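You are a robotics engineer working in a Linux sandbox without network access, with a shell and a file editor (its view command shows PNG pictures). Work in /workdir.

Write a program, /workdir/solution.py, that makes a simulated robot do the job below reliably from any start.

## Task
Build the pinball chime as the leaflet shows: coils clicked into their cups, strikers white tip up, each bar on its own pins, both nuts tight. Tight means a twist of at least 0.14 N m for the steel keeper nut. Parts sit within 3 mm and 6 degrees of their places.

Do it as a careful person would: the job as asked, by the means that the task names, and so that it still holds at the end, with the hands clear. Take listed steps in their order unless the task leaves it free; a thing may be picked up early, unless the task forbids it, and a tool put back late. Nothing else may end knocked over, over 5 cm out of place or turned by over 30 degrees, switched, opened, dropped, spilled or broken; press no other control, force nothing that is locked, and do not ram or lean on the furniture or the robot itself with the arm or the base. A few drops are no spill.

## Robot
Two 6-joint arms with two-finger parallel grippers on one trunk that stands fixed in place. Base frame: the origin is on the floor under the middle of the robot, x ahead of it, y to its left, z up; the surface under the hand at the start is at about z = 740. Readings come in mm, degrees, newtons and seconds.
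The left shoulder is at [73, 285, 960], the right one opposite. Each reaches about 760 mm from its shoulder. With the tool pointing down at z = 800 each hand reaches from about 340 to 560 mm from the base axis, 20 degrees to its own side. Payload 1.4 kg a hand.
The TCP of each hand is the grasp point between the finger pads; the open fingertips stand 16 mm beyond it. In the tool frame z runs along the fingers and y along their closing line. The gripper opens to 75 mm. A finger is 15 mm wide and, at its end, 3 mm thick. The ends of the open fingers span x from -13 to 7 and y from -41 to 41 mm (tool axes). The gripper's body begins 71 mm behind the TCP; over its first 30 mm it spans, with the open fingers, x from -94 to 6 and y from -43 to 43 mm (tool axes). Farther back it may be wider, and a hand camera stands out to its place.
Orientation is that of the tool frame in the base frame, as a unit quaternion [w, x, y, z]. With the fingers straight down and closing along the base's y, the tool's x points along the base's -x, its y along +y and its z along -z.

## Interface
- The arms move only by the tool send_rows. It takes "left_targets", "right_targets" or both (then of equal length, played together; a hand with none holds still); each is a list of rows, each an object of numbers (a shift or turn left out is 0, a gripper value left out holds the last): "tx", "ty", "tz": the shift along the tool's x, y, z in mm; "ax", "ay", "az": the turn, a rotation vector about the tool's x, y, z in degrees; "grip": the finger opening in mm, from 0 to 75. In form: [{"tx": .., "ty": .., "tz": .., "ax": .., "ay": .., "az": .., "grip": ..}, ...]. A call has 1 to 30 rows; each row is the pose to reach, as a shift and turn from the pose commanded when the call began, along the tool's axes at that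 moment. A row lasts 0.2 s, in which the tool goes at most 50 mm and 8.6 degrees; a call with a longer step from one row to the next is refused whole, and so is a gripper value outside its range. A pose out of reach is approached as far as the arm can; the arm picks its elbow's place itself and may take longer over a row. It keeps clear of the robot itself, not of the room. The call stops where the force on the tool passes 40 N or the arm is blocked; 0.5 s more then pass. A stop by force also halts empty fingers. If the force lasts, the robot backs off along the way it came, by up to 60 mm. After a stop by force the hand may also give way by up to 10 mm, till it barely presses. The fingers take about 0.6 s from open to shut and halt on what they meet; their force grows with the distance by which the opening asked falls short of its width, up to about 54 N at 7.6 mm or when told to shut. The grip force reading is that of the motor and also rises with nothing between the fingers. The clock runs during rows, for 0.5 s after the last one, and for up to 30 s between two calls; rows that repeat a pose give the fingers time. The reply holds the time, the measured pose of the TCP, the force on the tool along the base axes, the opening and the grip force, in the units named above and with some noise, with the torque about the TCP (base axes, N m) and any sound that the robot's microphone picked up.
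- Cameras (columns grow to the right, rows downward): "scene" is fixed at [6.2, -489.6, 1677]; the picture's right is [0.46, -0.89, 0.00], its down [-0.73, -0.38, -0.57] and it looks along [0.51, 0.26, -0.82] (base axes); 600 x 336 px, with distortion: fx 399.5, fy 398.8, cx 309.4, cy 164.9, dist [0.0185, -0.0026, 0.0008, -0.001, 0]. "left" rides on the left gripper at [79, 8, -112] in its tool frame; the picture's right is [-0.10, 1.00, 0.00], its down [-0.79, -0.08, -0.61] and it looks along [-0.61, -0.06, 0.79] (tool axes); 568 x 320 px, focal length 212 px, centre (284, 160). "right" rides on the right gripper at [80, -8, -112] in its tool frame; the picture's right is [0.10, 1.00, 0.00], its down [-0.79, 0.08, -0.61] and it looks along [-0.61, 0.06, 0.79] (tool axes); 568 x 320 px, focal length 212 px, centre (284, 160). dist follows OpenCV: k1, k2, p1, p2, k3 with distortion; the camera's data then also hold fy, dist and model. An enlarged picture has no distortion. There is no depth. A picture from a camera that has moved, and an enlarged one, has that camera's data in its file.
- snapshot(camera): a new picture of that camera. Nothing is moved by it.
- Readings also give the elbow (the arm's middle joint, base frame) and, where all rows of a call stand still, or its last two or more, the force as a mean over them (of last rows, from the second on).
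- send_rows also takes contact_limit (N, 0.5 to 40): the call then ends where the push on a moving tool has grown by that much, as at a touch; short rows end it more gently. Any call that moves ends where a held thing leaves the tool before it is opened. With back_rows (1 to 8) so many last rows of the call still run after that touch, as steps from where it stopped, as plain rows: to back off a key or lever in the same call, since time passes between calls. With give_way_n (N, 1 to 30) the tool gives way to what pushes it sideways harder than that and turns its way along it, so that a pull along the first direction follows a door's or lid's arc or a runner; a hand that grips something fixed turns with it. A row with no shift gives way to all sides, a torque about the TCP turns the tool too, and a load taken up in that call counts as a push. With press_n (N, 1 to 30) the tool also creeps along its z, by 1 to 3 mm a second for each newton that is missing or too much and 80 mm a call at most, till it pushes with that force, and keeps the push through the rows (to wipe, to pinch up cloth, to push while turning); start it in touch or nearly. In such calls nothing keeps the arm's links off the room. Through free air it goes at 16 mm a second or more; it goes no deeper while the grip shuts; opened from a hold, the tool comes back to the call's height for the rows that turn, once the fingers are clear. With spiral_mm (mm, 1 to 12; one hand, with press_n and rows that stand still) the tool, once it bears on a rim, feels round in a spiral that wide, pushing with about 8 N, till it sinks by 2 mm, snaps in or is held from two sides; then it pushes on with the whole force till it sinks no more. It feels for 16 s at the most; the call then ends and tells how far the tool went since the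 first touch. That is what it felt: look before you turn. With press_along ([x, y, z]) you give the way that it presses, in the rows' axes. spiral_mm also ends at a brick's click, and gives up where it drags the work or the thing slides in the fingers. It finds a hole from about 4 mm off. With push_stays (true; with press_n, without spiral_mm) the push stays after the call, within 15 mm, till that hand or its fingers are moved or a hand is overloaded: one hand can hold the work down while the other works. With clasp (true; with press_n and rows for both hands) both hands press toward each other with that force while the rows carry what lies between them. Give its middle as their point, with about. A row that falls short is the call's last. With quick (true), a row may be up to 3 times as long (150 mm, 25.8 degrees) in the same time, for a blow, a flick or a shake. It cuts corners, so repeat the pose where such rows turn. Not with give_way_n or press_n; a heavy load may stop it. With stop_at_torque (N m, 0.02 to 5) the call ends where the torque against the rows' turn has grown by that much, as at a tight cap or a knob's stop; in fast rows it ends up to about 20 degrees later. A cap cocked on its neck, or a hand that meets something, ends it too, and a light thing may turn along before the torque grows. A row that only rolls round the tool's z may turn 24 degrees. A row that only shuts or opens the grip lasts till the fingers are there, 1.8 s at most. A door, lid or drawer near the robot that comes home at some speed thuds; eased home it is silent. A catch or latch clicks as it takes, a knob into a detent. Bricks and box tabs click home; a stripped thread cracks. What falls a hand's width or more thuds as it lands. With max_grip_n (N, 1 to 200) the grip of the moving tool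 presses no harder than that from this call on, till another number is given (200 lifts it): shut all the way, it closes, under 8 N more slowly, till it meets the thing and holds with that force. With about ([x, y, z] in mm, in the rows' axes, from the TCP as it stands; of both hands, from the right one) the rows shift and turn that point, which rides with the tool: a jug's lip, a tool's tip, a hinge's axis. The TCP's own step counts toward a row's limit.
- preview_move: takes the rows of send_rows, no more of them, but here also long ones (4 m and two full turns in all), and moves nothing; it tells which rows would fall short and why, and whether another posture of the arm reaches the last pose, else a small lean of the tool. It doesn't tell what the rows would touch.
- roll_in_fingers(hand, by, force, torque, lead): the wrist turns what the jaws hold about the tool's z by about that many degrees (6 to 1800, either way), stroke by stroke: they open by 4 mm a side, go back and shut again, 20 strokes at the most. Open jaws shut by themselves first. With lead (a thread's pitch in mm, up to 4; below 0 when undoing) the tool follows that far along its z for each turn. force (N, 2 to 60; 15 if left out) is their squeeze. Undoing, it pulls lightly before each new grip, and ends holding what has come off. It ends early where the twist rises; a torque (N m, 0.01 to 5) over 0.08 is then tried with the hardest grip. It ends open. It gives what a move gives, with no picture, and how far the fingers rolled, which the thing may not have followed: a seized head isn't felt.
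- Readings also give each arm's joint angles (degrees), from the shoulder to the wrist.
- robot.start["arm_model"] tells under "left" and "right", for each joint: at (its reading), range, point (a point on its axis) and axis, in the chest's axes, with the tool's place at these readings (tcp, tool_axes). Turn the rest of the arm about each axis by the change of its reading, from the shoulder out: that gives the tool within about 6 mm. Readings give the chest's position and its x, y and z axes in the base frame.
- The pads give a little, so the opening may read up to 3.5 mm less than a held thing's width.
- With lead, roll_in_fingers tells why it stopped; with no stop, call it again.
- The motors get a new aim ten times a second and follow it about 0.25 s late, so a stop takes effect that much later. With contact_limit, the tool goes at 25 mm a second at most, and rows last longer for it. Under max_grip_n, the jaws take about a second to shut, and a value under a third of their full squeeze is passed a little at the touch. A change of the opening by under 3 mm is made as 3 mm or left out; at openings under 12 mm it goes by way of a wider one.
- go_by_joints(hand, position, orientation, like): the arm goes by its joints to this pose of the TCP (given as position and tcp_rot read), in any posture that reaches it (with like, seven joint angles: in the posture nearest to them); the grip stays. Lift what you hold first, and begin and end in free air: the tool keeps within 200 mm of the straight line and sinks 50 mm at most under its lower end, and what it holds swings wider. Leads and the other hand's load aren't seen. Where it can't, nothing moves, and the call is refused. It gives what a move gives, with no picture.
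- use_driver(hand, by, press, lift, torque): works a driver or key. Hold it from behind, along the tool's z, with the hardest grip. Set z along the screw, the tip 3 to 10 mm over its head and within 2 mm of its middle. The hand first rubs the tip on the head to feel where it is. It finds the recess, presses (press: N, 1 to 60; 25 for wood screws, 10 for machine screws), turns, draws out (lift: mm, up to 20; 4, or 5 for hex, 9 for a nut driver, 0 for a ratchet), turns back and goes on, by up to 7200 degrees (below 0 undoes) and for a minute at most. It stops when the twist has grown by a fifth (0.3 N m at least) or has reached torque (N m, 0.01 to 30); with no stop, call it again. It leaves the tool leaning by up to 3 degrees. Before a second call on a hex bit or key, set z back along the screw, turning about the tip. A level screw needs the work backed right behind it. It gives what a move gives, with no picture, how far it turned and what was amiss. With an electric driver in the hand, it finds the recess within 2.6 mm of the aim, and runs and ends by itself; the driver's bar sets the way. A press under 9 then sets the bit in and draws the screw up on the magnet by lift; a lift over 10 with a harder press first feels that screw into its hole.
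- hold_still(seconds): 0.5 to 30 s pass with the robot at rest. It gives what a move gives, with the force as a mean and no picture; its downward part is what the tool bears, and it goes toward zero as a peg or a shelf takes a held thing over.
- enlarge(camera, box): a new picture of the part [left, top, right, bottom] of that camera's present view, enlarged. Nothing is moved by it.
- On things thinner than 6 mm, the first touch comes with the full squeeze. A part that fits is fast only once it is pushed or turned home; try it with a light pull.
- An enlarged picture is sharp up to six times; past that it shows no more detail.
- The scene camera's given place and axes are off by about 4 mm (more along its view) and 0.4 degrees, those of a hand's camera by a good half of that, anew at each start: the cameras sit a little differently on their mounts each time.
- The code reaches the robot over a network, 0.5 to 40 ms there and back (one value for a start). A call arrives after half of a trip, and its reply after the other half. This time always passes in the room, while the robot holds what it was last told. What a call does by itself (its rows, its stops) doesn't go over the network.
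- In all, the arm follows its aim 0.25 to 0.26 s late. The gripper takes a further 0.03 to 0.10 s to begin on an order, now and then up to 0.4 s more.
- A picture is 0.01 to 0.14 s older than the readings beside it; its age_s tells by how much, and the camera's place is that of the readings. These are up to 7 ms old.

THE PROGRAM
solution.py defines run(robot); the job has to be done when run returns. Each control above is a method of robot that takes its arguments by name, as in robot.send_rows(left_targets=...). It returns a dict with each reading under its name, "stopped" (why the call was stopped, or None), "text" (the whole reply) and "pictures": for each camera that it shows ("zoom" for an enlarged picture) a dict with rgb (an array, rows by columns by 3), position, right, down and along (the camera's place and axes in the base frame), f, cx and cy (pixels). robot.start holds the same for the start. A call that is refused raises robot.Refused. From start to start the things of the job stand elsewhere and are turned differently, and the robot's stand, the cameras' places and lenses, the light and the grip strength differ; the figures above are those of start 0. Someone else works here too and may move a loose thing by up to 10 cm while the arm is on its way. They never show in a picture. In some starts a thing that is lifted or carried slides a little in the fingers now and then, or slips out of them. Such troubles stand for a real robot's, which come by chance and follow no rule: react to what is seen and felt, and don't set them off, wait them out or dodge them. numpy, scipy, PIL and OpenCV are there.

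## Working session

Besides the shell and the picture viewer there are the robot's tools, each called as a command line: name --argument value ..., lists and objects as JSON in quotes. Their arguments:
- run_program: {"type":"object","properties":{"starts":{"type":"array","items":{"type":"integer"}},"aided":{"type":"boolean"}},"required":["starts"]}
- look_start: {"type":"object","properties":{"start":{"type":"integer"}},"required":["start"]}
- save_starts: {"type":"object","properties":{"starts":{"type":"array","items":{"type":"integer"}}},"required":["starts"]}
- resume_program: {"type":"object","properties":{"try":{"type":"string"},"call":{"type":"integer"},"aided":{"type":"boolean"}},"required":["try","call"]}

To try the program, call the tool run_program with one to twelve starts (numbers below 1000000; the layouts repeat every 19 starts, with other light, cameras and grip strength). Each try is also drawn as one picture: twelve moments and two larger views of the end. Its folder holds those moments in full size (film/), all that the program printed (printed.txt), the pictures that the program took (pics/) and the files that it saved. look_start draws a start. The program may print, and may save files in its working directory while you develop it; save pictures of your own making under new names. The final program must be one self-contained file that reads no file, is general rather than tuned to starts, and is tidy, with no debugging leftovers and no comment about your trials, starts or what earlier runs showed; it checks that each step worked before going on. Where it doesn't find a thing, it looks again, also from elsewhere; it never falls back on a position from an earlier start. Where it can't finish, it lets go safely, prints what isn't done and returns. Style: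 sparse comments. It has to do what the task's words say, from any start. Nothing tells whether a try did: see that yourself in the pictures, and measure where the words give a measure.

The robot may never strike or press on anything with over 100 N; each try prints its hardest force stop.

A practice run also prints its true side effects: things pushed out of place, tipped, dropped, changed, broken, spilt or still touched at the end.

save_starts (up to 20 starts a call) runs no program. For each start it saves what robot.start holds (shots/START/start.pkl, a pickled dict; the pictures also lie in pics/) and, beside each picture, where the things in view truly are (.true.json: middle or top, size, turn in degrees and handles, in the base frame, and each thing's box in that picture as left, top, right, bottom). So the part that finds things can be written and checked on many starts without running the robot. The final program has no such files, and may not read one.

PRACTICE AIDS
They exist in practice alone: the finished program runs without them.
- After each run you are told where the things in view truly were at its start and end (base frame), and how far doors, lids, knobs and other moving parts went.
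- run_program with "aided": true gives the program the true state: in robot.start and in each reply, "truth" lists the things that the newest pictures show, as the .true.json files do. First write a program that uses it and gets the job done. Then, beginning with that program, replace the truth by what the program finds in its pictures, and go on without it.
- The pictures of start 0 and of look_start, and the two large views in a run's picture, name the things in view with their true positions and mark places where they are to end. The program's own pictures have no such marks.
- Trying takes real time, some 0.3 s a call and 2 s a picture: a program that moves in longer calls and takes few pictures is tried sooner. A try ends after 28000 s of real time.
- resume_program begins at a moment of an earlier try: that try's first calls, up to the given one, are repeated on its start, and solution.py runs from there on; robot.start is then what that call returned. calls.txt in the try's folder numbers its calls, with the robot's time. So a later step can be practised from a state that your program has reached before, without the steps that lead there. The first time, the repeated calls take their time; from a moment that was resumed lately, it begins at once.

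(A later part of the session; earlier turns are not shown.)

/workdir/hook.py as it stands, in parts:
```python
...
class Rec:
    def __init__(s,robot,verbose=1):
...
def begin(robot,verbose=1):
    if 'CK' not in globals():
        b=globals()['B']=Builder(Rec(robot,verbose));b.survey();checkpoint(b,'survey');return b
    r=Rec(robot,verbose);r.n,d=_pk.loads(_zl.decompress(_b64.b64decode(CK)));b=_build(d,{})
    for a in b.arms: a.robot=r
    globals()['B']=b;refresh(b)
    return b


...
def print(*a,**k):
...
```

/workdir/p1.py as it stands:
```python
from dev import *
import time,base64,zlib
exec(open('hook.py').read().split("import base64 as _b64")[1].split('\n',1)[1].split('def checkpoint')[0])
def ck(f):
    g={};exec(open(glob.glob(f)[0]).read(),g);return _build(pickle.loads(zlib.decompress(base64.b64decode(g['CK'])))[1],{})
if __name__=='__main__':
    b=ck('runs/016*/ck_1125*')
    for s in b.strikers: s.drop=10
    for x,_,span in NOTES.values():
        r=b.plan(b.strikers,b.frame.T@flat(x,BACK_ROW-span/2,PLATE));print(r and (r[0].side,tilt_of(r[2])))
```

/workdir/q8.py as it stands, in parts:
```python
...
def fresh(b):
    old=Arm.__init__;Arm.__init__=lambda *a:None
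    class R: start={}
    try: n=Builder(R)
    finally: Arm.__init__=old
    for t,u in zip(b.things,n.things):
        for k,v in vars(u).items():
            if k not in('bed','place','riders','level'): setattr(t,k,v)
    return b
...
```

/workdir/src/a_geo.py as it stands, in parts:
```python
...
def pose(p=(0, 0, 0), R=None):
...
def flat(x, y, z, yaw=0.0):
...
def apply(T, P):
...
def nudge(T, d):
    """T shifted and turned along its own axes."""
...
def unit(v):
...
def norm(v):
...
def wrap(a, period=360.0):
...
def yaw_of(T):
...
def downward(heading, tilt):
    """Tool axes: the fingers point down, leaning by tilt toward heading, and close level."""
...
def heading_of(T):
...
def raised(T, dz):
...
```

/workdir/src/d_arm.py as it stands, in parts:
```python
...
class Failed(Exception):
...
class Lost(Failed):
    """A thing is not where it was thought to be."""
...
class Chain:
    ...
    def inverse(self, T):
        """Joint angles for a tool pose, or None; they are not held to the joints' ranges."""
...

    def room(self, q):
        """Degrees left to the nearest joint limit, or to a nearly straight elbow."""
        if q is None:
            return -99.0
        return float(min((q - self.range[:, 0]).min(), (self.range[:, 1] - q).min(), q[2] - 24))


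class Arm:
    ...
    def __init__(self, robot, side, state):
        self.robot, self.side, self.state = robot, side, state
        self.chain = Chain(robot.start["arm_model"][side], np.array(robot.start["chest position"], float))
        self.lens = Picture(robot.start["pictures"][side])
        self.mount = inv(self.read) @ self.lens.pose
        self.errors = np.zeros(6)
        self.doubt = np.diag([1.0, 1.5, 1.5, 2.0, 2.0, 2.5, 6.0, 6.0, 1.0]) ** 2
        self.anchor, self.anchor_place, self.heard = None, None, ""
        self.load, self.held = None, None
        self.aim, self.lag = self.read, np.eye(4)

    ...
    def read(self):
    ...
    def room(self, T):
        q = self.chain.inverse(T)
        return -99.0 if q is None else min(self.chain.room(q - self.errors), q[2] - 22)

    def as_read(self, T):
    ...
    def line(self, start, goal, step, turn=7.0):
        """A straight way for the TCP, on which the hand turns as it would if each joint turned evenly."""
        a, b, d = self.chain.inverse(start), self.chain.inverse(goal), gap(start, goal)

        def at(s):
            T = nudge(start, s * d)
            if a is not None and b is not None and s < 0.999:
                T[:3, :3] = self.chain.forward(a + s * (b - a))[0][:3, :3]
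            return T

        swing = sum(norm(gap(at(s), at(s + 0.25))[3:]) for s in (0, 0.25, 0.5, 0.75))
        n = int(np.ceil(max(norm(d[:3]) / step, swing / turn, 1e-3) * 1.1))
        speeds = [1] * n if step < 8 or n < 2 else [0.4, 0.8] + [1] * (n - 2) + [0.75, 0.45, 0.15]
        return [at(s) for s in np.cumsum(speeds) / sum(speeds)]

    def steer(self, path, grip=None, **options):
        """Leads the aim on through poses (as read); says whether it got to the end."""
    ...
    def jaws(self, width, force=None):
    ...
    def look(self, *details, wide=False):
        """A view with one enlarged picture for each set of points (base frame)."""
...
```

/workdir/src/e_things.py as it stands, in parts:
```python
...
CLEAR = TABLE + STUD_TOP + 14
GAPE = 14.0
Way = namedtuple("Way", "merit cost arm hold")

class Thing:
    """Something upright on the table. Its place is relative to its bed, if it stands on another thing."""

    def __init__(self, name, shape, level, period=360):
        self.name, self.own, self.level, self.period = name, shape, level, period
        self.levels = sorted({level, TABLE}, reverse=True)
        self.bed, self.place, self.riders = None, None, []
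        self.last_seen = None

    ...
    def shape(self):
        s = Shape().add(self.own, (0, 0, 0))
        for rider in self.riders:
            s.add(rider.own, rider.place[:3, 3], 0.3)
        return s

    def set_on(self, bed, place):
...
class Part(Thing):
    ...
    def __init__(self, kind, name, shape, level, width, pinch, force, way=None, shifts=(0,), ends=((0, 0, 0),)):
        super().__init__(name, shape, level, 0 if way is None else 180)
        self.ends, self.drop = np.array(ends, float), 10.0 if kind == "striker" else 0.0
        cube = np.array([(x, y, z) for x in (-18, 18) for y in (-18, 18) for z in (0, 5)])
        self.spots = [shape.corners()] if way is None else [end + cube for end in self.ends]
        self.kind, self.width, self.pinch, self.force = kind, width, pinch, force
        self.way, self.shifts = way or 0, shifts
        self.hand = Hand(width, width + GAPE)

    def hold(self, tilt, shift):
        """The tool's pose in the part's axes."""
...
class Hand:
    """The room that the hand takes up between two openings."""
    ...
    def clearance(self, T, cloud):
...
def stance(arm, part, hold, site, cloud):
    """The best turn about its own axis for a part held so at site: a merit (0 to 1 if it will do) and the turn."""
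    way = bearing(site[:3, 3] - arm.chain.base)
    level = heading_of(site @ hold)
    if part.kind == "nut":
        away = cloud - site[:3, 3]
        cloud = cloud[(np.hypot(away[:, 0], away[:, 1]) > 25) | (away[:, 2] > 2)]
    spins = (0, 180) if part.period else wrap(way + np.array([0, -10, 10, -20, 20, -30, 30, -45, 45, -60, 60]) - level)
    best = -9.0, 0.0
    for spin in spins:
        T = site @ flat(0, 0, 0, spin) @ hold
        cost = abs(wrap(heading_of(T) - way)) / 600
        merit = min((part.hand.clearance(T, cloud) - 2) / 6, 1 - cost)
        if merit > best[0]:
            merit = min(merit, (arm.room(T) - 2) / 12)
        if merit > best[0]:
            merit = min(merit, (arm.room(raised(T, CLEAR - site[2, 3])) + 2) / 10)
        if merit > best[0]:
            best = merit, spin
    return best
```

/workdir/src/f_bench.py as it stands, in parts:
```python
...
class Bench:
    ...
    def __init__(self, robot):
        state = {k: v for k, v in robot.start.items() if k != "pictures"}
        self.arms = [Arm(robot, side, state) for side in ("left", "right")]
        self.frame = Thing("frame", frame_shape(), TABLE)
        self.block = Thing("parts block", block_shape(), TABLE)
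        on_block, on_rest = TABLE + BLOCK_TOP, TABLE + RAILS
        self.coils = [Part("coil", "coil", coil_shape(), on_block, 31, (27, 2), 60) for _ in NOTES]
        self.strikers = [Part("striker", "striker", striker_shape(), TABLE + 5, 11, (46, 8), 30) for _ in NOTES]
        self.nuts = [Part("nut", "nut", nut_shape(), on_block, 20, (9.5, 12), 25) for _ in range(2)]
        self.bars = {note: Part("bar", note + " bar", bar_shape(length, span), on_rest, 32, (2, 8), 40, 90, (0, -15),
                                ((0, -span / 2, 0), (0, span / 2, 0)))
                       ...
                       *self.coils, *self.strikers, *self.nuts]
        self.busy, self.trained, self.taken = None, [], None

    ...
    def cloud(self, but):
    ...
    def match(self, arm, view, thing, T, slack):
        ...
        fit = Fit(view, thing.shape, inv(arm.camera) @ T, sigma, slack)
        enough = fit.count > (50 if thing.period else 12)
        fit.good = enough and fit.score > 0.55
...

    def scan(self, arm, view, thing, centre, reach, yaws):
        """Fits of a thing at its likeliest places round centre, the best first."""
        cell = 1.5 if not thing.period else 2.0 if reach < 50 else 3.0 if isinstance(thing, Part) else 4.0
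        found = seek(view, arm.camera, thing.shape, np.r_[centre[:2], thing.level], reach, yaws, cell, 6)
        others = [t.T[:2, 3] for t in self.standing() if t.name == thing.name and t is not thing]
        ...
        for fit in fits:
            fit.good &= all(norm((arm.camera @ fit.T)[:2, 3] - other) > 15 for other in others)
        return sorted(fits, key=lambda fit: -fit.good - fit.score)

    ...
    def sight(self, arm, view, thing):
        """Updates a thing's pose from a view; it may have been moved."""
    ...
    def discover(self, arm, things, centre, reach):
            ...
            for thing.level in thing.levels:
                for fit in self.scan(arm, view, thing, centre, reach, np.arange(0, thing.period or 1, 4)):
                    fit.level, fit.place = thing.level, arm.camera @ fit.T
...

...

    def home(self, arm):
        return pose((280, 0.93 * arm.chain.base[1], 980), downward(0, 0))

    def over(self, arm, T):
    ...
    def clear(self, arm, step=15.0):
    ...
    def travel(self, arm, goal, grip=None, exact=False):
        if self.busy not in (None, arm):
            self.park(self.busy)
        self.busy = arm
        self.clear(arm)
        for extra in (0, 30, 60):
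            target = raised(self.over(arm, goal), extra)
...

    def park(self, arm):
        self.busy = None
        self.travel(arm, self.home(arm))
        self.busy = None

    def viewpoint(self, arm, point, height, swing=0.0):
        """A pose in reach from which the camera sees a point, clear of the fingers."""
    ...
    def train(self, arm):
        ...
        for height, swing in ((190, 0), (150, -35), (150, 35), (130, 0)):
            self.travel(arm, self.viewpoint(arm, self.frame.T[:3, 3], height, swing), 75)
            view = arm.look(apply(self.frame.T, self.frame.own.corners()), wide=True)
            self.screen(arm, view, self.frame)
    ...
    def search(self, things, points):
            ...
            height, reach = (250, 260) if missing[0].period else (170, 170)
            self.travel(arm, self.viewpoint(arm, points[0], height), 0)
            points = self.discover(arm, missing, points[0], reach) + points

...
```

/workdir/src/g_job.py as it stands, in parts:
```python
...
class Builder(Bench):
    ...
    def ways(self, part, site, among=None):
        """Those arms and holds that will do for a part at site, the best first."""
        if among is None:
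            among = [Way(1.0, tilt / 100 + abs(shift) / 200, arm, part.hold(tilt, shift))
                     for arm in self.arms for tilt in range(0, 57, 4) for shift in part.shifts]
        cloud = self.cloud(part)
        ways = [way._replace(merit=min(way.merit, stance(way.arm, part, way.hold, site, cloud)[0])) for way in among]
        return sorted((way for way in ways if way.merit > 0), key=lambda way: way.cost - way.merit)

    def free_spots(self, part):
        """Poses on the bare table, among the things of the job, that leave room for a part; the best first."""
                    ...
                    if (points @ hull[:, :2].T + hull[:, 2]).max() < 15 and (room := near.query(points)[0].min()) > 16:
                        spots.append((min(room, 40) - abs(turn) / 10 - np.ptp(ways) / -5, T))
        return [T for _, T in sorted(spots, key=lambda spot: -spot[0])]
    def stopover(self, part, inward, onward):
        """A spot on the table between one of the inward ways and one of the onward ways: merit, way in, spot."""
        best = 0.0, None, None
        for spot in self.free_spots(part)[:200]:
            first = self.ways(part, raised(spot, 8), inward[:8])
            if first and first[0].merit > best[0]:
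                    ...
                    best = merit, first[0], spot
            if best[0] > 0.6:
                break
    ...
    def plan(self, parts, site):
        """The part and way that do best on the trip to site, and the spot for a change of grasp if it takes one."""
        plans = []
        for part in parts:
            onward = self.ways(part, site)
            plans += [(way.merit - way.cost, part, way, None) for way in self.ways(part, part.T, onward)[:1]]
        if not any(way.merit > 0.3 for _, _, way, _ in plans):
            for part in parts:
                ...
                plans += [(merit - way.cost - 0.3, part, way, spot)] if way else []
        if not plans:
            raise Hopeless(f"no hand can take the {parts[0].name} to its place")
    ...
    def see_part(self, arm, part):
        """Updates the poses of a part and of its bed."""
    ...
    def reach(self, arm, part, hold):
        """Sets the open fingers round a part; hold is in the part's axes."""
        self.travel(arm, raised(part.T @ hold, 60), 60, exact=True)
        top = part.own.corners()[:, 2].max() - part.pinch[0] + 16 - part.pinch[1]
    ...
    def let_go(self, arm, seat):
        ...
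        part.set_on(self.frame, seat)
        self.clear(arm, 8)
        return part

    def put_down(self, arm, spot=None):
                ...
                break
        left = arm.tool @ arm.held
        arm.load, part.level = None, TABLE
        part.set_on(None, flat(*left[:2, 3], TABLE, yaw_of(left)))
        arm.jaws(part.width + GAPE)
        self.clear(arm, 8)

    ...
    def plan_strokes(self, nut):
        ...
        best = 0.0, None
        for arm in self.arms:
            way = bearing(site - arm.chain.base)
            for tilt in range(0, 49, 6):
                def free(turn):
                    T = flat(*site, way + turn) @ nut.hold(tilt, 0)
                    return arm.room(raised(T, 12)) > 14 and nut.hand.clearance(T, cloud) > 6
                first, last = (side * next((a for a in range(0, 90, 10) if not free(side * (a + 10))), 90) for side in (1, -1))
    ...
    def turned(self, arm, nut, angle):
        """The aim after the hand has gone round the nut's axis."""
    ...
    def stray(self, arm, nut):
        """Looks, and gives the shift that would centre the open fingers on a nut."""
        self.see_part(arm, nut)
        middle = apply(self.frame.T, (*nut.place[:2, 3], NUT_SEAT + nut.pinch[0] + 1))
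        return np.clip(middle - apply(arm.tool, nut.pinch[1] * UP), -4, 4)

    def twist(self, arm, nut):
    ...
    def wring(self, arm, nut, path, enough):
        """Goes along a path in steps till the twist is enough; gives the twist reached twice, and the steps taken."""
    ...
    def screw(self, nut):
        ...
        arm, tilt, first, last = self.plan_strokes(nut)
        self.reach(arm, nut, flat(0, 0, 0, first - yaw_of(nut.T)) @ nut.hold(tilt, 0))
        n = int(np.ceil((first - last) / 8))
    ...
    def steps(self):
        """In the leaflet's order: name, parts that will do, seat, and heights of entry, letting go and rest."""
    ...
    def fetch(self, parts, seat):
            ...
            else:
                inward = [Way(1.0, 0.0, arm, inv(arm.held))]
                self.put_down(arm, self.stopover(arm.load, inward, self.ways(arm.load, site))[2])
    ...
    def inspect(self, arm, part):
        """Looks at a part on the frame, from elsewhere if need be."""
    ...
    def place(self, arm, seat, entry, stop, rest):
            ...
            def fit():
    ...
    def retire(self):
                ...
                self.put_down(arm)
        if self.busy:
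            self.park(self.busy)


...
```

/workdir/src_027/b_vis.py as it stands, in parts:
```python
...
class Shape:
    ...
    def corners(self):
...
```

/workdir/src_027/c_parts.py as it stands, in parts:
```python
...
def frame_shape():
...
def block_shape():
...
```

View /workdir/tmp/v.png

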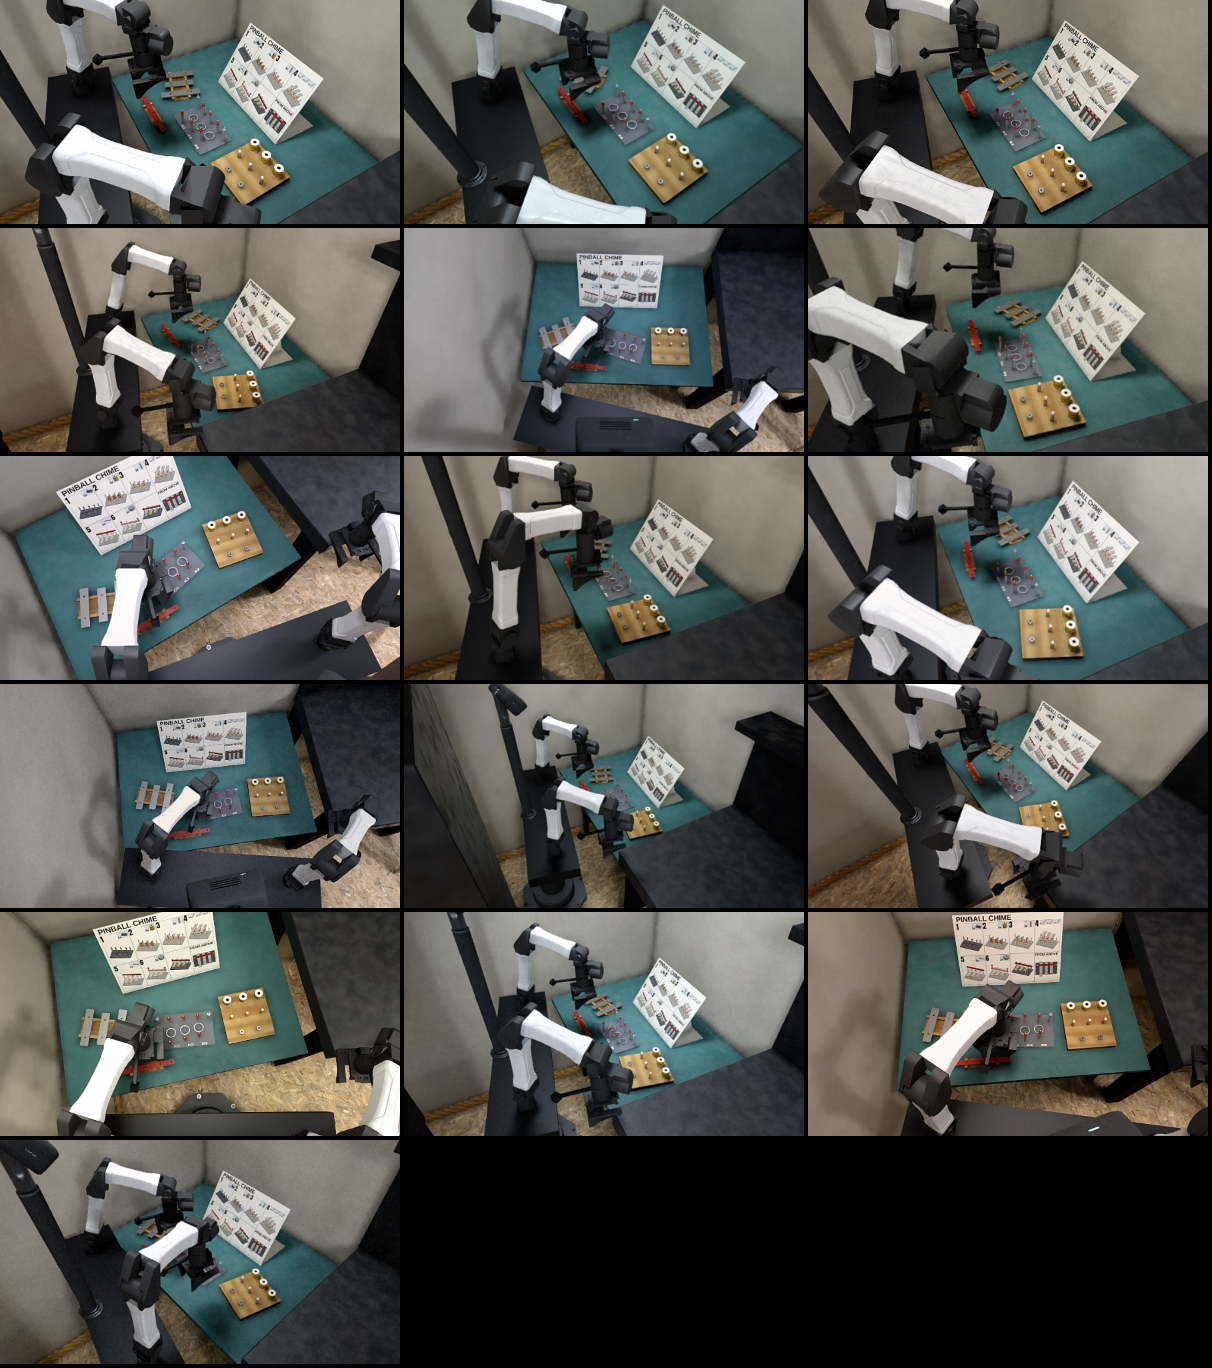

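```bash
cd /workdir && cp -r src src_028 && python3 - <<'E'
import re
def sub(f,a,b,n=1):
    s=open(f).read();assert s.count(a)>=1,(f,a);assert n==0 or s.count(a)==n,(f,a,s.count(a));open(f,'w').write(s.replace(a,b))
d,e,f,g=('src/'+x for x in('d_arm.py','e_things.py','f_bench.py','g_job.py'))
sub(d,'''    def room(self, q):
        """Degrees left to the nearest joint limit, or to a nearly straight elbow."""
        if q is None:
            return -99.0
        return float(min((q - self.range[:, 0]).min(), (self.range[:, 1] - q).min(), q[2] - 24))
''','''    def room(self, q):
        """Degrees left to the nearest joint limit, or to a nearly straight elbow, where the arm lurches."""
        return float(min((q - self.range[:, 0]).min(), (self.range[:, 1] - q).min(), 0.7 * (q[2] - 29)))
''')
sub(d,'''        q = self.chain.inverse(T)
        return -99.0 if q is None else min(self.chain.room(q - self.errors), q[2] - 22)
''','''        """How far (degrees) the arm is from its limits at T; the other arm's corner is out of bounds."""
        q = self.chain.inverse(T)
        if q is None or norm(T[:2, 3] - self.chain.base[:2] * (1, -1)) < 300:
            return -99.0
        return min(self.chain.room(q - self.errors), self.chain.room(q) + 2)
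''')
sub(d,'''        self.load, self.held = None, None
''','''        self.load, self.held, self.parked = None, None, None
''')
sub(d,'''        """A straight way for the TCP, on which the hand turns as it would if each joint turned evenly."""
        a, b, d = self.chain.inverse(start), self.chain.inverse(goal), gap(start, goal)

        def at(s):
            T = nudge(start, s * d)
''','''        """A way for the TCP, straight but round the shoulder; the hand turns as if each joint turned evenly."""
        a, b, d = self.chain.inverse(start), self.chain.inverse(goal), gap(start, goal)
        centre = self.chain.base[:2]
        nearest = min(240, norm(start[:2, 3] - centre), norm(goal[:2, 3] - centre))

        def at(s):
            T = nudge(start, s * d)
            T[:2, 3] = centre + unit(T[:2, 3] - centre) * max(nearest, norm(T[:2, 3] - centre))
''')
sub(e,'''    def __init__(self, name, shape, level, period=360):
        self.name, self.own, self.level, self.period = name, shape, level, period
''','''    def __init__(self, name, shape, level, period=360, landmarks=()):
        self.name, self.own, self.level, self.period, self.landmarks = name, shape, level, period, landmarks
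''')
sub(e,"rider.place[:3, 3], 0.3)","rider.place[:3, 3], 0.4 * (rider.kind in self.landmarks))")
s=open(e).read();i=s.index('    best = -9.0, 0.0')
open(e,'w').write(s[:i]+'''    best = -9.0, 0.0
    for spin in spins:
        T = site @ flat(0, 0, 0, spin) @ hold
        merit = 1 - abs(wrap(heading_of(T) - way)) / 450
        for share in (lambda: (part.hand.clearance(T, cloud) - 2) / 6, lambda: (arm.room(T) - 2) / 12,
                      lambda: arm.room(raised(T, max(45, CLEAR - site[2, 3]))) / 10):
            if merit > max(best[0], 0):
                merit *= min(share(), 1)
        best = max(best, (merit, spin), key=lambda pair: pair[0])
    return best
''')
sub(f,'''Thing("frame", frame_shape(), TABLE)''','''Thing("frame", frame_shape(), TABLE, landmarks=("coil",))''')
sub(f,'''Thing("parts block", block_shape(), TABLE)''','''Thing("parts block", block_shape(), TABLE, landmarks=("coil", "striker", "nut"))''')
sub(f,"self.busy, self.trained, self.taken = None, [], None","self.trained, self.taken = [], None")
sub(f,"fit.count > (50 if","fit.count > (40 if")
sub(f,"np.r_[centre[:2], thing.level], reach, yaws, cell, 6)","centre, reach, yaws, cell, 6)")
sub(f,"            fit.good &= all(norm(","            fit.good &= fit.score > (0.55 if thing.period else 0.66)\n            fit.good &= all(norm(")
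sub(f,"for fit in self.scan(arm, view, thing, centre, reach, np.arange(0, thing.period or 1, 4)):","for fit in self.scan(arm, view, thing, np.r_[centre[:2], thing.level], reach, np.arange(0, thing.period or 1, 4)):")
sub(f,'''    def home(self, arm):
        return pose((280, 0.93 * arm.chain.base[1], 980), downward(0, 0))
''','''    def home(self, arm, swing=0):
        out = rot((0, 0, swing * np.sign(arm.chain.base[1])))[:2, 0]
        return pose((*(arm.chain.base[:2] + 200 * out), TABLE + 240), downward(0, 0))
''')
sub(f,'''        if self.busy not in (None, arm):
            self.park(self.busy)
        self.busy = arm
        self.clear(arm)
''','''        """Parks the other arm out of the way, and goes to goal or above it."""
        other, hand = self.arms[arm is self.arms[0]], apply(goal, [(0, 0, 0), (100, 0, -150)])[:, :2]
        apart = lambda swing: np.hypot(*(hand - self.home(other, swing)[:2, 3]).T).min()
        self.park(other, next((swing for swing in (0, 25) if apart(swing) > 230), 50))
        self.cross(arm, goal, grip, exact)

    def cross(self, arm, goal, grip=None, exact=False):
        arm.parked = None
        self.clear(arm)
''')
sub(f,'''    def park(self, arm):
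        self.busy = None
        self.travel(arm, self.home(arm))
        self.busy = None
''','''    def park(self, arm, swing=0):
        if arm.parked is None or arm.parked < swing:
            self.cross(arm, self.home(arm, swing))
            arm.parked = swing
''')
sub(f,'''            self.travel(arm, self.viewpoint(arm, self.frame.T[:3, 3], height, swing), 75)
            view =''','''            with suppress(Failed):
                self.travel(arm, self.viewpoint(arm, self.frame.T[:3, 3], height, swing), 75)
            view =''')
sub(f,'''            self.travel(arm, self.viewpoint(arm, points[0], height), 0)
''','''            with suppress(Failed):
                self.travel(arm, self.viewpoint(arm, points[0], height), 0)
''')
sub(g,"merit=min(way.merit, stance(way.arm, part, way.hold, site, cloud)[0])","merit=way.merit * stance(way.arm, part, way.hold, site, cloud)[0]")
sub(g,"spots.append((min(room, 40) - abs(turn) / 10 - np.ptp(ways) / -5, T))","spots.append((min(room, 40) - abs(turn) / 10 - abs(y) / 15, T))")
sub(g,"if not any(way.merit > 0.3 for","if not any(way.merit > 0.2 for")
sub(g,"self.travel(arm, raised(part.T @ hold, 60), 60, exact=True)","self.travel(arm, raised(part.T @ hold, 40), 60, exact=True)")
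sub(g,'''                break
        left = arm.tool @ arm.held
''','''                break
        left = arm.tool @ arm.held
        if left[2, 3] > TABLE + 14:
            raise Failed(f"the {part.name} did not get down to the table")
''')
sub(g,"return arm.room(raised(T, 12)) > 14 and nut.hand.clearance(T, cloud) > 6","return arm.room(raised(T, 12)) > 14 and arm.room(raised(T, 50)) > 5 and nut.hand.clearance(T, cloud) > 6")
sub(g,'''        self.see_part(arm, nut)
        middle = apply(self.frame.T, (*nut.place[:2, 3], NUT_SEAT + nut.pinch[0] + 1))
        return np.clip(middle - apply(arm.tool, nut.pinch[1] * UP), -4, 4)
''','''        place = nut.place
        seen = self.sight(arm, arm.look(apply(nut.T, nut.own.corners())), nut)
        middle, nut.place = apply(nut.T, (nut.pinch[0] + 0.5) * UP), place
        return seen * np.array([0.6, 0.6, 0.35]) * np.clip(middle - apply(arm.tool, nut.pinch[1] * UP), -5, 5)
''')
s=open(g).read();i=s.index("        self.reach(arm, nut, flat(0, 0, 0, first");j=s.index("        self.clear(arm, 8)\n        self.inspect(arm, nut)")
open(g,'w').write(s[:i]+'''        self.reach(arm, nut, flat(0, 0, 0, (first + last) / 2 - yaw_of(nut.T)) @ nut.hold(tilt, 0))
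        n = int(np.ceil((first - last) / 8))
        shares = np.r_[0, (np.arange(n) + 0.5) / n, 1]
        arc = [self.turned(arm, nut, (0.5 - s) * (first - last)) for s in shares]
        shifts, idle, hard = np.zeros((2, 3)), [0.05], [0.0]
        path, done = arc, len(arc) // 2
        for _ in range(int(4500 / (first - last))):
            arm.steer([raised(T, 4) for T in path[:done][::-1]] + [raised(path[0], 2), path[0]])
            shifts[0] += self.stray(arm, nut)
            path = [pose((1 - s, s) @ shifts) @ T for s, T in zip(shares, arc)]
            friction, done = np.clip(np.median(idle), 0.04, 0.08), 1
            arm.steer([path[0]] * 2, 0, max_grip_n=200)
            if arm.width < nut.width / 2:
                arm.jaws(nut.width + GAPE)
                raise Lost(nut)
            if max(hard) < TIGHT:
                free = arm.steer(path[1:], stop_at_torque=0.12)
                done = len(path) if free else 1 + int(np.argmin([norm(gap(arm.aim, T)[3:]) for T in path]))
                idle += [self.twist(arm, nut)] * free
            if done < len(path):
                twist, taken = self.wring(arm, nut, path[done:], friction + 1.5 * TIGHT)
                hard.append(twist - friction)
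                done += taken
            arm.jaws(nut.width + GAPE)
            if max(hard) > 1.5 * TIGHT or sum(twist > TIGHT for twist in hard) > 3:
                break
            if done == len(path):
                shifts[1] += self.stray(arm, nut)
'''+s[j:])
sub(g,'''        if self.busy:
            self.park(self.busy)
''','''        for arm in self.arms:
            self.park(arm)
''')
E
sed -i "s/if k not in('bed','place','riders','level'): setattr(t,k,v)/if k not in('bed','place','riders','level'): setattr(t,k,v)\n    for a in b.arms: a.parked=None/" q8.py
cat >> hook.py <<'E'
E
sed -i "s/^    for a in b.arms: a.robot=r/    for a in b.arms: a.robot=r;a.parked=getattr(a,'parked',None)/" hook.py
time python3 q8.py 028_start80 028_start82 028_start85 028_start88 028_start89 028_start90 028_start83 028_start84 028_start87
```

```text
028_start80 r32:1.0(8s)>[420. -40.]-4>l12:0.7 r36:1.0(5s)>[420. -40.]-4>l20:0.7 r40:0.4 l48:0.8 r36:0.7 r32:0.8 l16:0.9 l-0:0.9 l12:0.9 l4:0.2 l40:1.0/l6,180 r36:0.9/l42,120
028_start82 r32:1.0>[380.   0.]0>l12:0.7 r32:1.0>[380.   0.]0>l12:0.7 r28:0.6 l48:0.8 r32:0.7 r28:0.7 l12:0.9 l12:0.9 l20:0.9 l-0:0.0 l40:0.9/l12,180 r28:0.9/r48,120
028_start85 r28:0.4 r24:0.6 r20:0.6 r32:0.7 r24:0.7 r20:0.8 l-0:0.9 l-0:0.9 l12:0.9 l-0:0.2 l32:0.9/l0,180 r24:0.9/r36,120
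028_start88 r28:0.6 r24:0.6 r20:0.6 r32:0.7 r24:0.7 r20:0.8 l-0:0.9 l4:0.9 l16:0.9 l8:0.2 l36:1.0/l0,180 r24:0.9/r48,140
028_start89 l48:0.9(7s)>[600. 120.]10>l28:0.7 r48:0.9(8s)>[400. 260.]26>l4:0.7 r28:0.7 r36:0.7 r32:0.7 r24:0.7 l-0:0.9 l4:0.9 l12:0.9 l8:0.2 l32:0.9/l6,180 r24:0.9/l42,120
028_start90 r32:1.0>[400.   0.]-0>l12:0.7 r36:1.0>[400.   0.]-0>l8:0.7 r40:0.5 l48:0.8 r36:0.7 r32:0.8 l-0:0.9 l8:0.9 l20:0.9 l16:0.2 l36:0.9/l6,180 r36:0.9/l42,100
028_start83 r28:1.0>[380.   0.]-0>l12:0.7 r32:0.2 r32:0.6 r40:0.8 r36:0.7 r32:0.7 l-0:0.9 l-0:0.8 l20:0.8 l4:0.2 l32:0.9/l0,180 r36:0.9/l42,100
028_start84 r28:1.0>[380.   0.]0>l12:0.7 r28:1.0>[380.   0.]0>l8:0.6 r32:0.5 r40:0.8 r36:0.7 r32:0.7 l-0:0.9 l4:0.8 l16:0.8 l12:0.3 l32:0.9/l6,180 r32:0.9/l48,120
028_start87 r36:1.0>[400.   0.]0>l12:0.7 r40:1.0>[400.   0.]0>l8:0.6 r48:0.6 l48:0.8 r40:0.8 r32:0.8 l-0:0.9 l8:0.9 l16:0.8 l12:0.3 l36:0.9/l6,180 r36:0.9/l42,100
real	2m15.159s
user	2m14.097s
sys	0m0.148s
```

```bash
cd /workdir && python3 - <<'E'
def sub(f,a,b,n=1):
    s=open(f).read();assert s.count(a)>=1,(f,a);assert n==0 or s.count(a)==n,(f,a,s.count(a));open(f,'w').write(s.replace(a,b))
e='src/e_things.py'
sub(e,'''        for share in (lambda: (part.hand.clearance(T, cloud) - 2) / 6, lambda: (arm.room(T) - 2) / 12,
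                      lambda: arm.room(raised(T, max(45, CLEAR - site[2, 3]))) / 10):
            if merit > max(best[0], 0):
                merit *= min(share(), 1)
        best = max(best, (merit, spin), key=lambda pair: pair[0])
''','''        if merit > best[0]:
            merit *= min((part.hand.clearance(T, cloud) - 2) / 6, 1)
        if merit > max(best[0], 0):
            merit *= min((arm.room(T) - 2) / 12, arm.room(raised(T, max(45, CLEAR - site[2, 3]))) / 10, 1)
        if merit > best[0]:
            best = merit, spin
''')
E
cat > q13.py <<'E'
from q8 import *
b=fresh(ck(f'runs/{sys.argv[1]}/ck_*survey*'))
for name,parts,seat,*h in list(b.steps())[:9]:
    p=[p for p in parts if p not in b.fitted][0];p.set_on(b.frame,raised(seat,h[2]));b.fitted.append(p)
p=b.strip;arm=b.arms[0];cloud=b.cloud(p);print(p.T[:3,3],yaw_of(p.T),b.frame.T[:3,3],yaw_of(b.frame.T))
for shift in p.shifts:
  for tilt in (0,8,16,24,32):
    s=f'{shift} {tilt}: '
    for site in (p.T,b.frame.T@flat(0,BACK_ROW,SHOULDER)):
        for spin in (0,180):
            T=site@flat(0,0,0,spin)@p.hold(tilt,shift);q=arm.chain.inverse(T)
            s+=f' h{heading_of(T):5.0f} c{p.hand.clearance(T,cloud):4.1f} r{arm.room(T):4.0f}/{arm.room(raised(T,max(45,CLEAR-site[2,3]))):4.0f} |'
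    print(s)
E
python3 q13.py 028_start82
```

```text
[315.04 251.51 754.27] 97.0022998322058 [502.27  79.4  739.88] -85.30904567807657
0 0:  h -263 c13.8 r  18/  18 | h  -83 c13.8 r  42/  44 | h  -85 c-1.0 r -99/ -99 | h -265 c-1.0 r   1/  -0 |
0 8:  h -263 c13.1 r  12/  12 | h  -83 c13.1 r  39/  46 | h  -85 c-1.0 r -99/ -99 | h -265 c-1.0 r -99/ -99 |
0 16:  h -263 c12.6 r   6/   6 | h  -83 c12.6 r  36/  45 | h  -85 c-1.2 r   3/ -99 | h -265 c-1.2 r -99/ -99 |
0 24:  h -263 c12.2 r  -0/  -0 | h  -83 c12.3 r  35/  42 | h  -85 c-1.4 r  14/   7 | h -265 c-1.4 r -99/ -99 |
0 32:  h -263 c12.0 r  -7/  -7 | h  -83 c12.0 r  34/  36 | h  -85 c-1.8 r  21/  15 | h -265 c-1.8 r -99/ -99 |
-28 0:  h -263 c13.7 r  12/  12 | h  -83 c13.8 r  39/  44 | h  -85 c 3.7 r -99/ -99 | h -265 c 3.7 r  -1/ -99 |
-28 8:  h -263 c13.1 r   6/   6 | h  -83 c13.2 r  37/  45 | h  -85 c 4.0 r  -1/ -99 | h -265 c 4.0 r -99/ -99 |
-28 16:  h -263 c12.6 r   0/   0 | h  -83 c12.7 r  35/  41 | h  -85 c 4.0 r  11/   3 | h -265 c 4.0 r -99/ -99 |
-28 24:  h -263 c12.2 r  -6/  -6 | h  -83 c12.3 r  35/  35 | h  -85 c 3.7 r  18/  13 | h -265 c 3.7 r -99/ -99 |
-28 32:  h -263 c12.0 r -12/ -12 | h  -83 c12.1 r  29/  29 | h  -85 c 4.7 r  24/  19 | h -265 c 4.7 r -99/ -99 |
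28 0:  h -263 c13.8 r  24/  24 | h  -83 c13.7 r  46/  43 | h  -85 c 3.7 r -99/ -99 | h -265 c 3.7 r   4/   4 |
28 8:  h -263 c13.2 r  19/  19 | h  -83 c13.1 r  42/  47 | h  -85 c 4.0 r -99/ -99 | h -265 c 4.0 r   1/ -99 |
28 16:  h -263 c12.7 r  12/  12 | h  -83 c12.6 r  38/  46 | h  -85 c 4.0 r -99/ -99 | h -265 c 4.0 r -99/ -99 |
28 24:  h -263 c12.3 r   6/   6 | h  -83 c12.2 r  35/  44 | h  -85 c 3.7 r   7/  -5 | h -265 c 3.7 r -99/ -99 |
28 32:  h -263 c12.1 r  -1/  -1 | h  -83 c12.0 r  34/  42 | h  -85 c 4.7 r  16/  11 | h -265 c 4.7 r -99/ -99 |
-78 0:  h -263 c13.7 r   1/   1 | h  -83 c13.9 r  36/  40 | h  -85 c-1.0 r   6/ -99 | h -265 c-1.0 r -99/ -99 |
-78 8:  h -263 c13.0 r  -3/  -3 | h  -83 c13.2 r  35/  35 | h  -85 c-0.2 r  14/   7 | h -265 c-0.2 r -99/ -99 |
-78 16:  h -263 c12.5 r  -9/  -9 | h  -83 c12.7 r  29/  29 | h  -85 c 0.5 r  20/  14 | h -265 c 0.5 r -99/ -99 |
-78 24:  h -263 c12.1 r -14/ -14 | h  -83 c12.4 r  22/  22 | h  -85 c 1.1 r  24/  19 | h -265 c 1.1 r -99/ -99 |
-78 32:  h -263 c11.9 r -19/ -19 | h  -83 c12.1 r  15/  15 | h  -85 c 1.5 r  27/  23 | h -265 c 1.5 r -99/ -99 |
```

```bash
cd /workdir && python3 - <<'E'
def sub(f,a,b,n=1):
    s=open(f).read();assert s.count(a)>=1,(f,a);assert n==0 or s.count(a)==n,(f,a,s.count(a));open(f,'w').write(s.replace(a,b))
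e,g='src/e_things.py','src/g_job.py'
sub(e,'"merit cost arm hold"','"merit arm hold"')
sub(g,"Way(1.0, tilt / 100 + abs(shift) / 200, arm,","Way(1 - tilt / 120 - abs(shift) / 300, arm,")
sub(g,"key=lambda way: way.cost - way.merit)","key=lambda way: -way.merit)")
sub(g,"Way(1.0, 0.0, arm,","Way(1.0, arm,")
s=open(g).read();i=s.index("        plans = []\n");j=s.index("        if not plans:")
open(g,'w').write(s[:i]+'''        onward = self.ways(parts[0], site)
        plans = [(way.merit, part, way, None) for part in parts for way in self.ways(part, part.T, onward)[:1]]
        for part in parts:
            if onward and all(plan[0] < 0.22 * onward[0].merit for plan in plans):
                merit, way, spot = self.stopover(part, self.ways(part, part.T), onward)
                plans += [(0.3 * merit, part, way, spot)] if way else []
'''+s[j:])
sub(g,"if best[0] > 0.6:","if best[0] > 0.75 * min(inward[0].merit, onward[0].merit):")
sub(g,"for spot in self.free_spots(part)[:200]:\n            first","for spot in self.free_spots(part)[:200] if inward and onward else []:\n            first")
E
time python3 q8.py 028_start80 028_start82 028_start85 028_start88 028_start89 028_start90 028_start83 028_start84 028_start87
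```

```text
028_start80 r44:0.6>[420. -40.]-4>l12:0.6 r36:0.7>[420. -40.]-4>l20:0.6 r32:0.4 r44:0.5 r36:0.5 r32:0.6 l16:0.8 l-0:0.9 l12:0.8 l32:0.2 l40:0.6/l6,180 r36:0.6/l42,120
028_start82 r32:0.7>[380.   0.]0>l12:0.6 r32:0.7>[380.   0.]0>l12:0.6 r28:0.5 l48:0.5 r32:0.5 r28:0.6 l12:0.8 l12:0.8 l20:0.7 l32:0.2 l40:0.6/l12,180 r28:0.7/r48,120
028_start85 r28:0.3 r24:0.5 r20:0.5 r32:0.5 r24:0.6 r20:0.6 l-0:0.9 l-0:0.9 l12:0.8 l32:0.2 l32:0.7/l0,180 r24:0.8/r36,120
028_start88 r28:0.5 r24:0.5 r20:0.5 r32:0.5 r24:0.6 r20:0.6 l-0:0.9 l4:0.9 l16:0.7 l32:0.2 l36:0.7/l0,180 r24:0.8/r48,140
028_start89 l48:0.5>[600. 120.]10>l28:0.5 r48:0.5(6s)>[400. 260.]26>l4:0.7 r28:0.5 l44:0.5 r32:0.5 r24:0.6 l-0:0.9 l4:0.8 l12:0.8 l32:0.2 l32:0.7/l6,180 r24:0.8/l42,120
028_start90 r40:0.7>[400.   0.]-0>l12:0.6 r36:0.7>[400.   0.]-0>l8:0.6 r32:0.4 l48:0.5 r40:0.5 r32:0.6 l-0:0.9 l8:0.9 l20:0.7 l32:0.2 l36:0.7/l6,180 r36:0.7/l42,100
028_start83 r32:0.7>[380.   0.]-0>l12:0.6 r32:0.2 r32:0.4 r40:0.5 r44:0.5 r32:0.5 l-0:0.9 l-0:0.8 l20:0.7 l32:0.2 l32:0.7/l0,180 r36:0.6/l42,100
028_start84 r32:0.7>[380.   0.]0>l12:0.6 r28:0.8>[380.   0.]0>l8:0.6 r32:0.4 r40:0.5 r36:0.5 r32:0.5 l-0:0.9 l4:0.8 l16:0.7 l32:0.2 l32:0.7/l6,180 r32:0.7/l48,120
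028_start87 r40:0.6>[400.   0.]0>l12:0.6 r40:0.7>[400.   0.]0>l8:0.6 r48:0.4 r44:0.5 r40:0.5 r32:0.6 l-0:0.9 l8:0.8 l16:0.7 l32:0.2 l36:0.7/l6,180 r36:0.7/l42,100
real	1m49.846s
user	1m49.550s
sys	0m0.091s
```

```bash
cd /workdir && python3 - <<'E'
def sub(f,a,b,n=1):
    s=open(f).read();assert s.count(a)>=1,(f,a);assert n==0 or s.count(a)==n,(f,a,s.count(a));open(f,'w').write(s.replace(a,b))
e,g='src/e_things.py','src/g_job.py'
sub(e,"(part.hand.clearance(T, cloud) - 2) / 6, 1)","(part.hand.clearance(T, cloud) - 2) / part.berth, 1)")
sub(e,"        self.hand = Hand(width, width + GAPE)\n","        self.hand, self.berth = Hand(width, width + GAPE), 1.6 if kind == \"strip\" else 6.0\n")
E
python3 q8.py 028_start82 028_start85; ./mk.sh e12.py
```

```text
028_start82 r32:0.7>[380.   0.]0>l12:0.6 r32:0.7>[380.   0.]0>l12:0.6 r28:0.5 l48:0.5 r32:0.5 r28:0.6 l12:0.8 l12:0.8 l20:0.7 l24:0.5 l40:0.6/l12,180 r28:0.7/r48,120
028_start85 r28:0.3 r24:0.5 r20:0.5 r32:0.5 r24:0.6 r20:0.6 l-0:0.9 l-0:0.9 l12:0.8 l4:0.6 l32:0.7/l0,180 r24:0.8/r36,120
```

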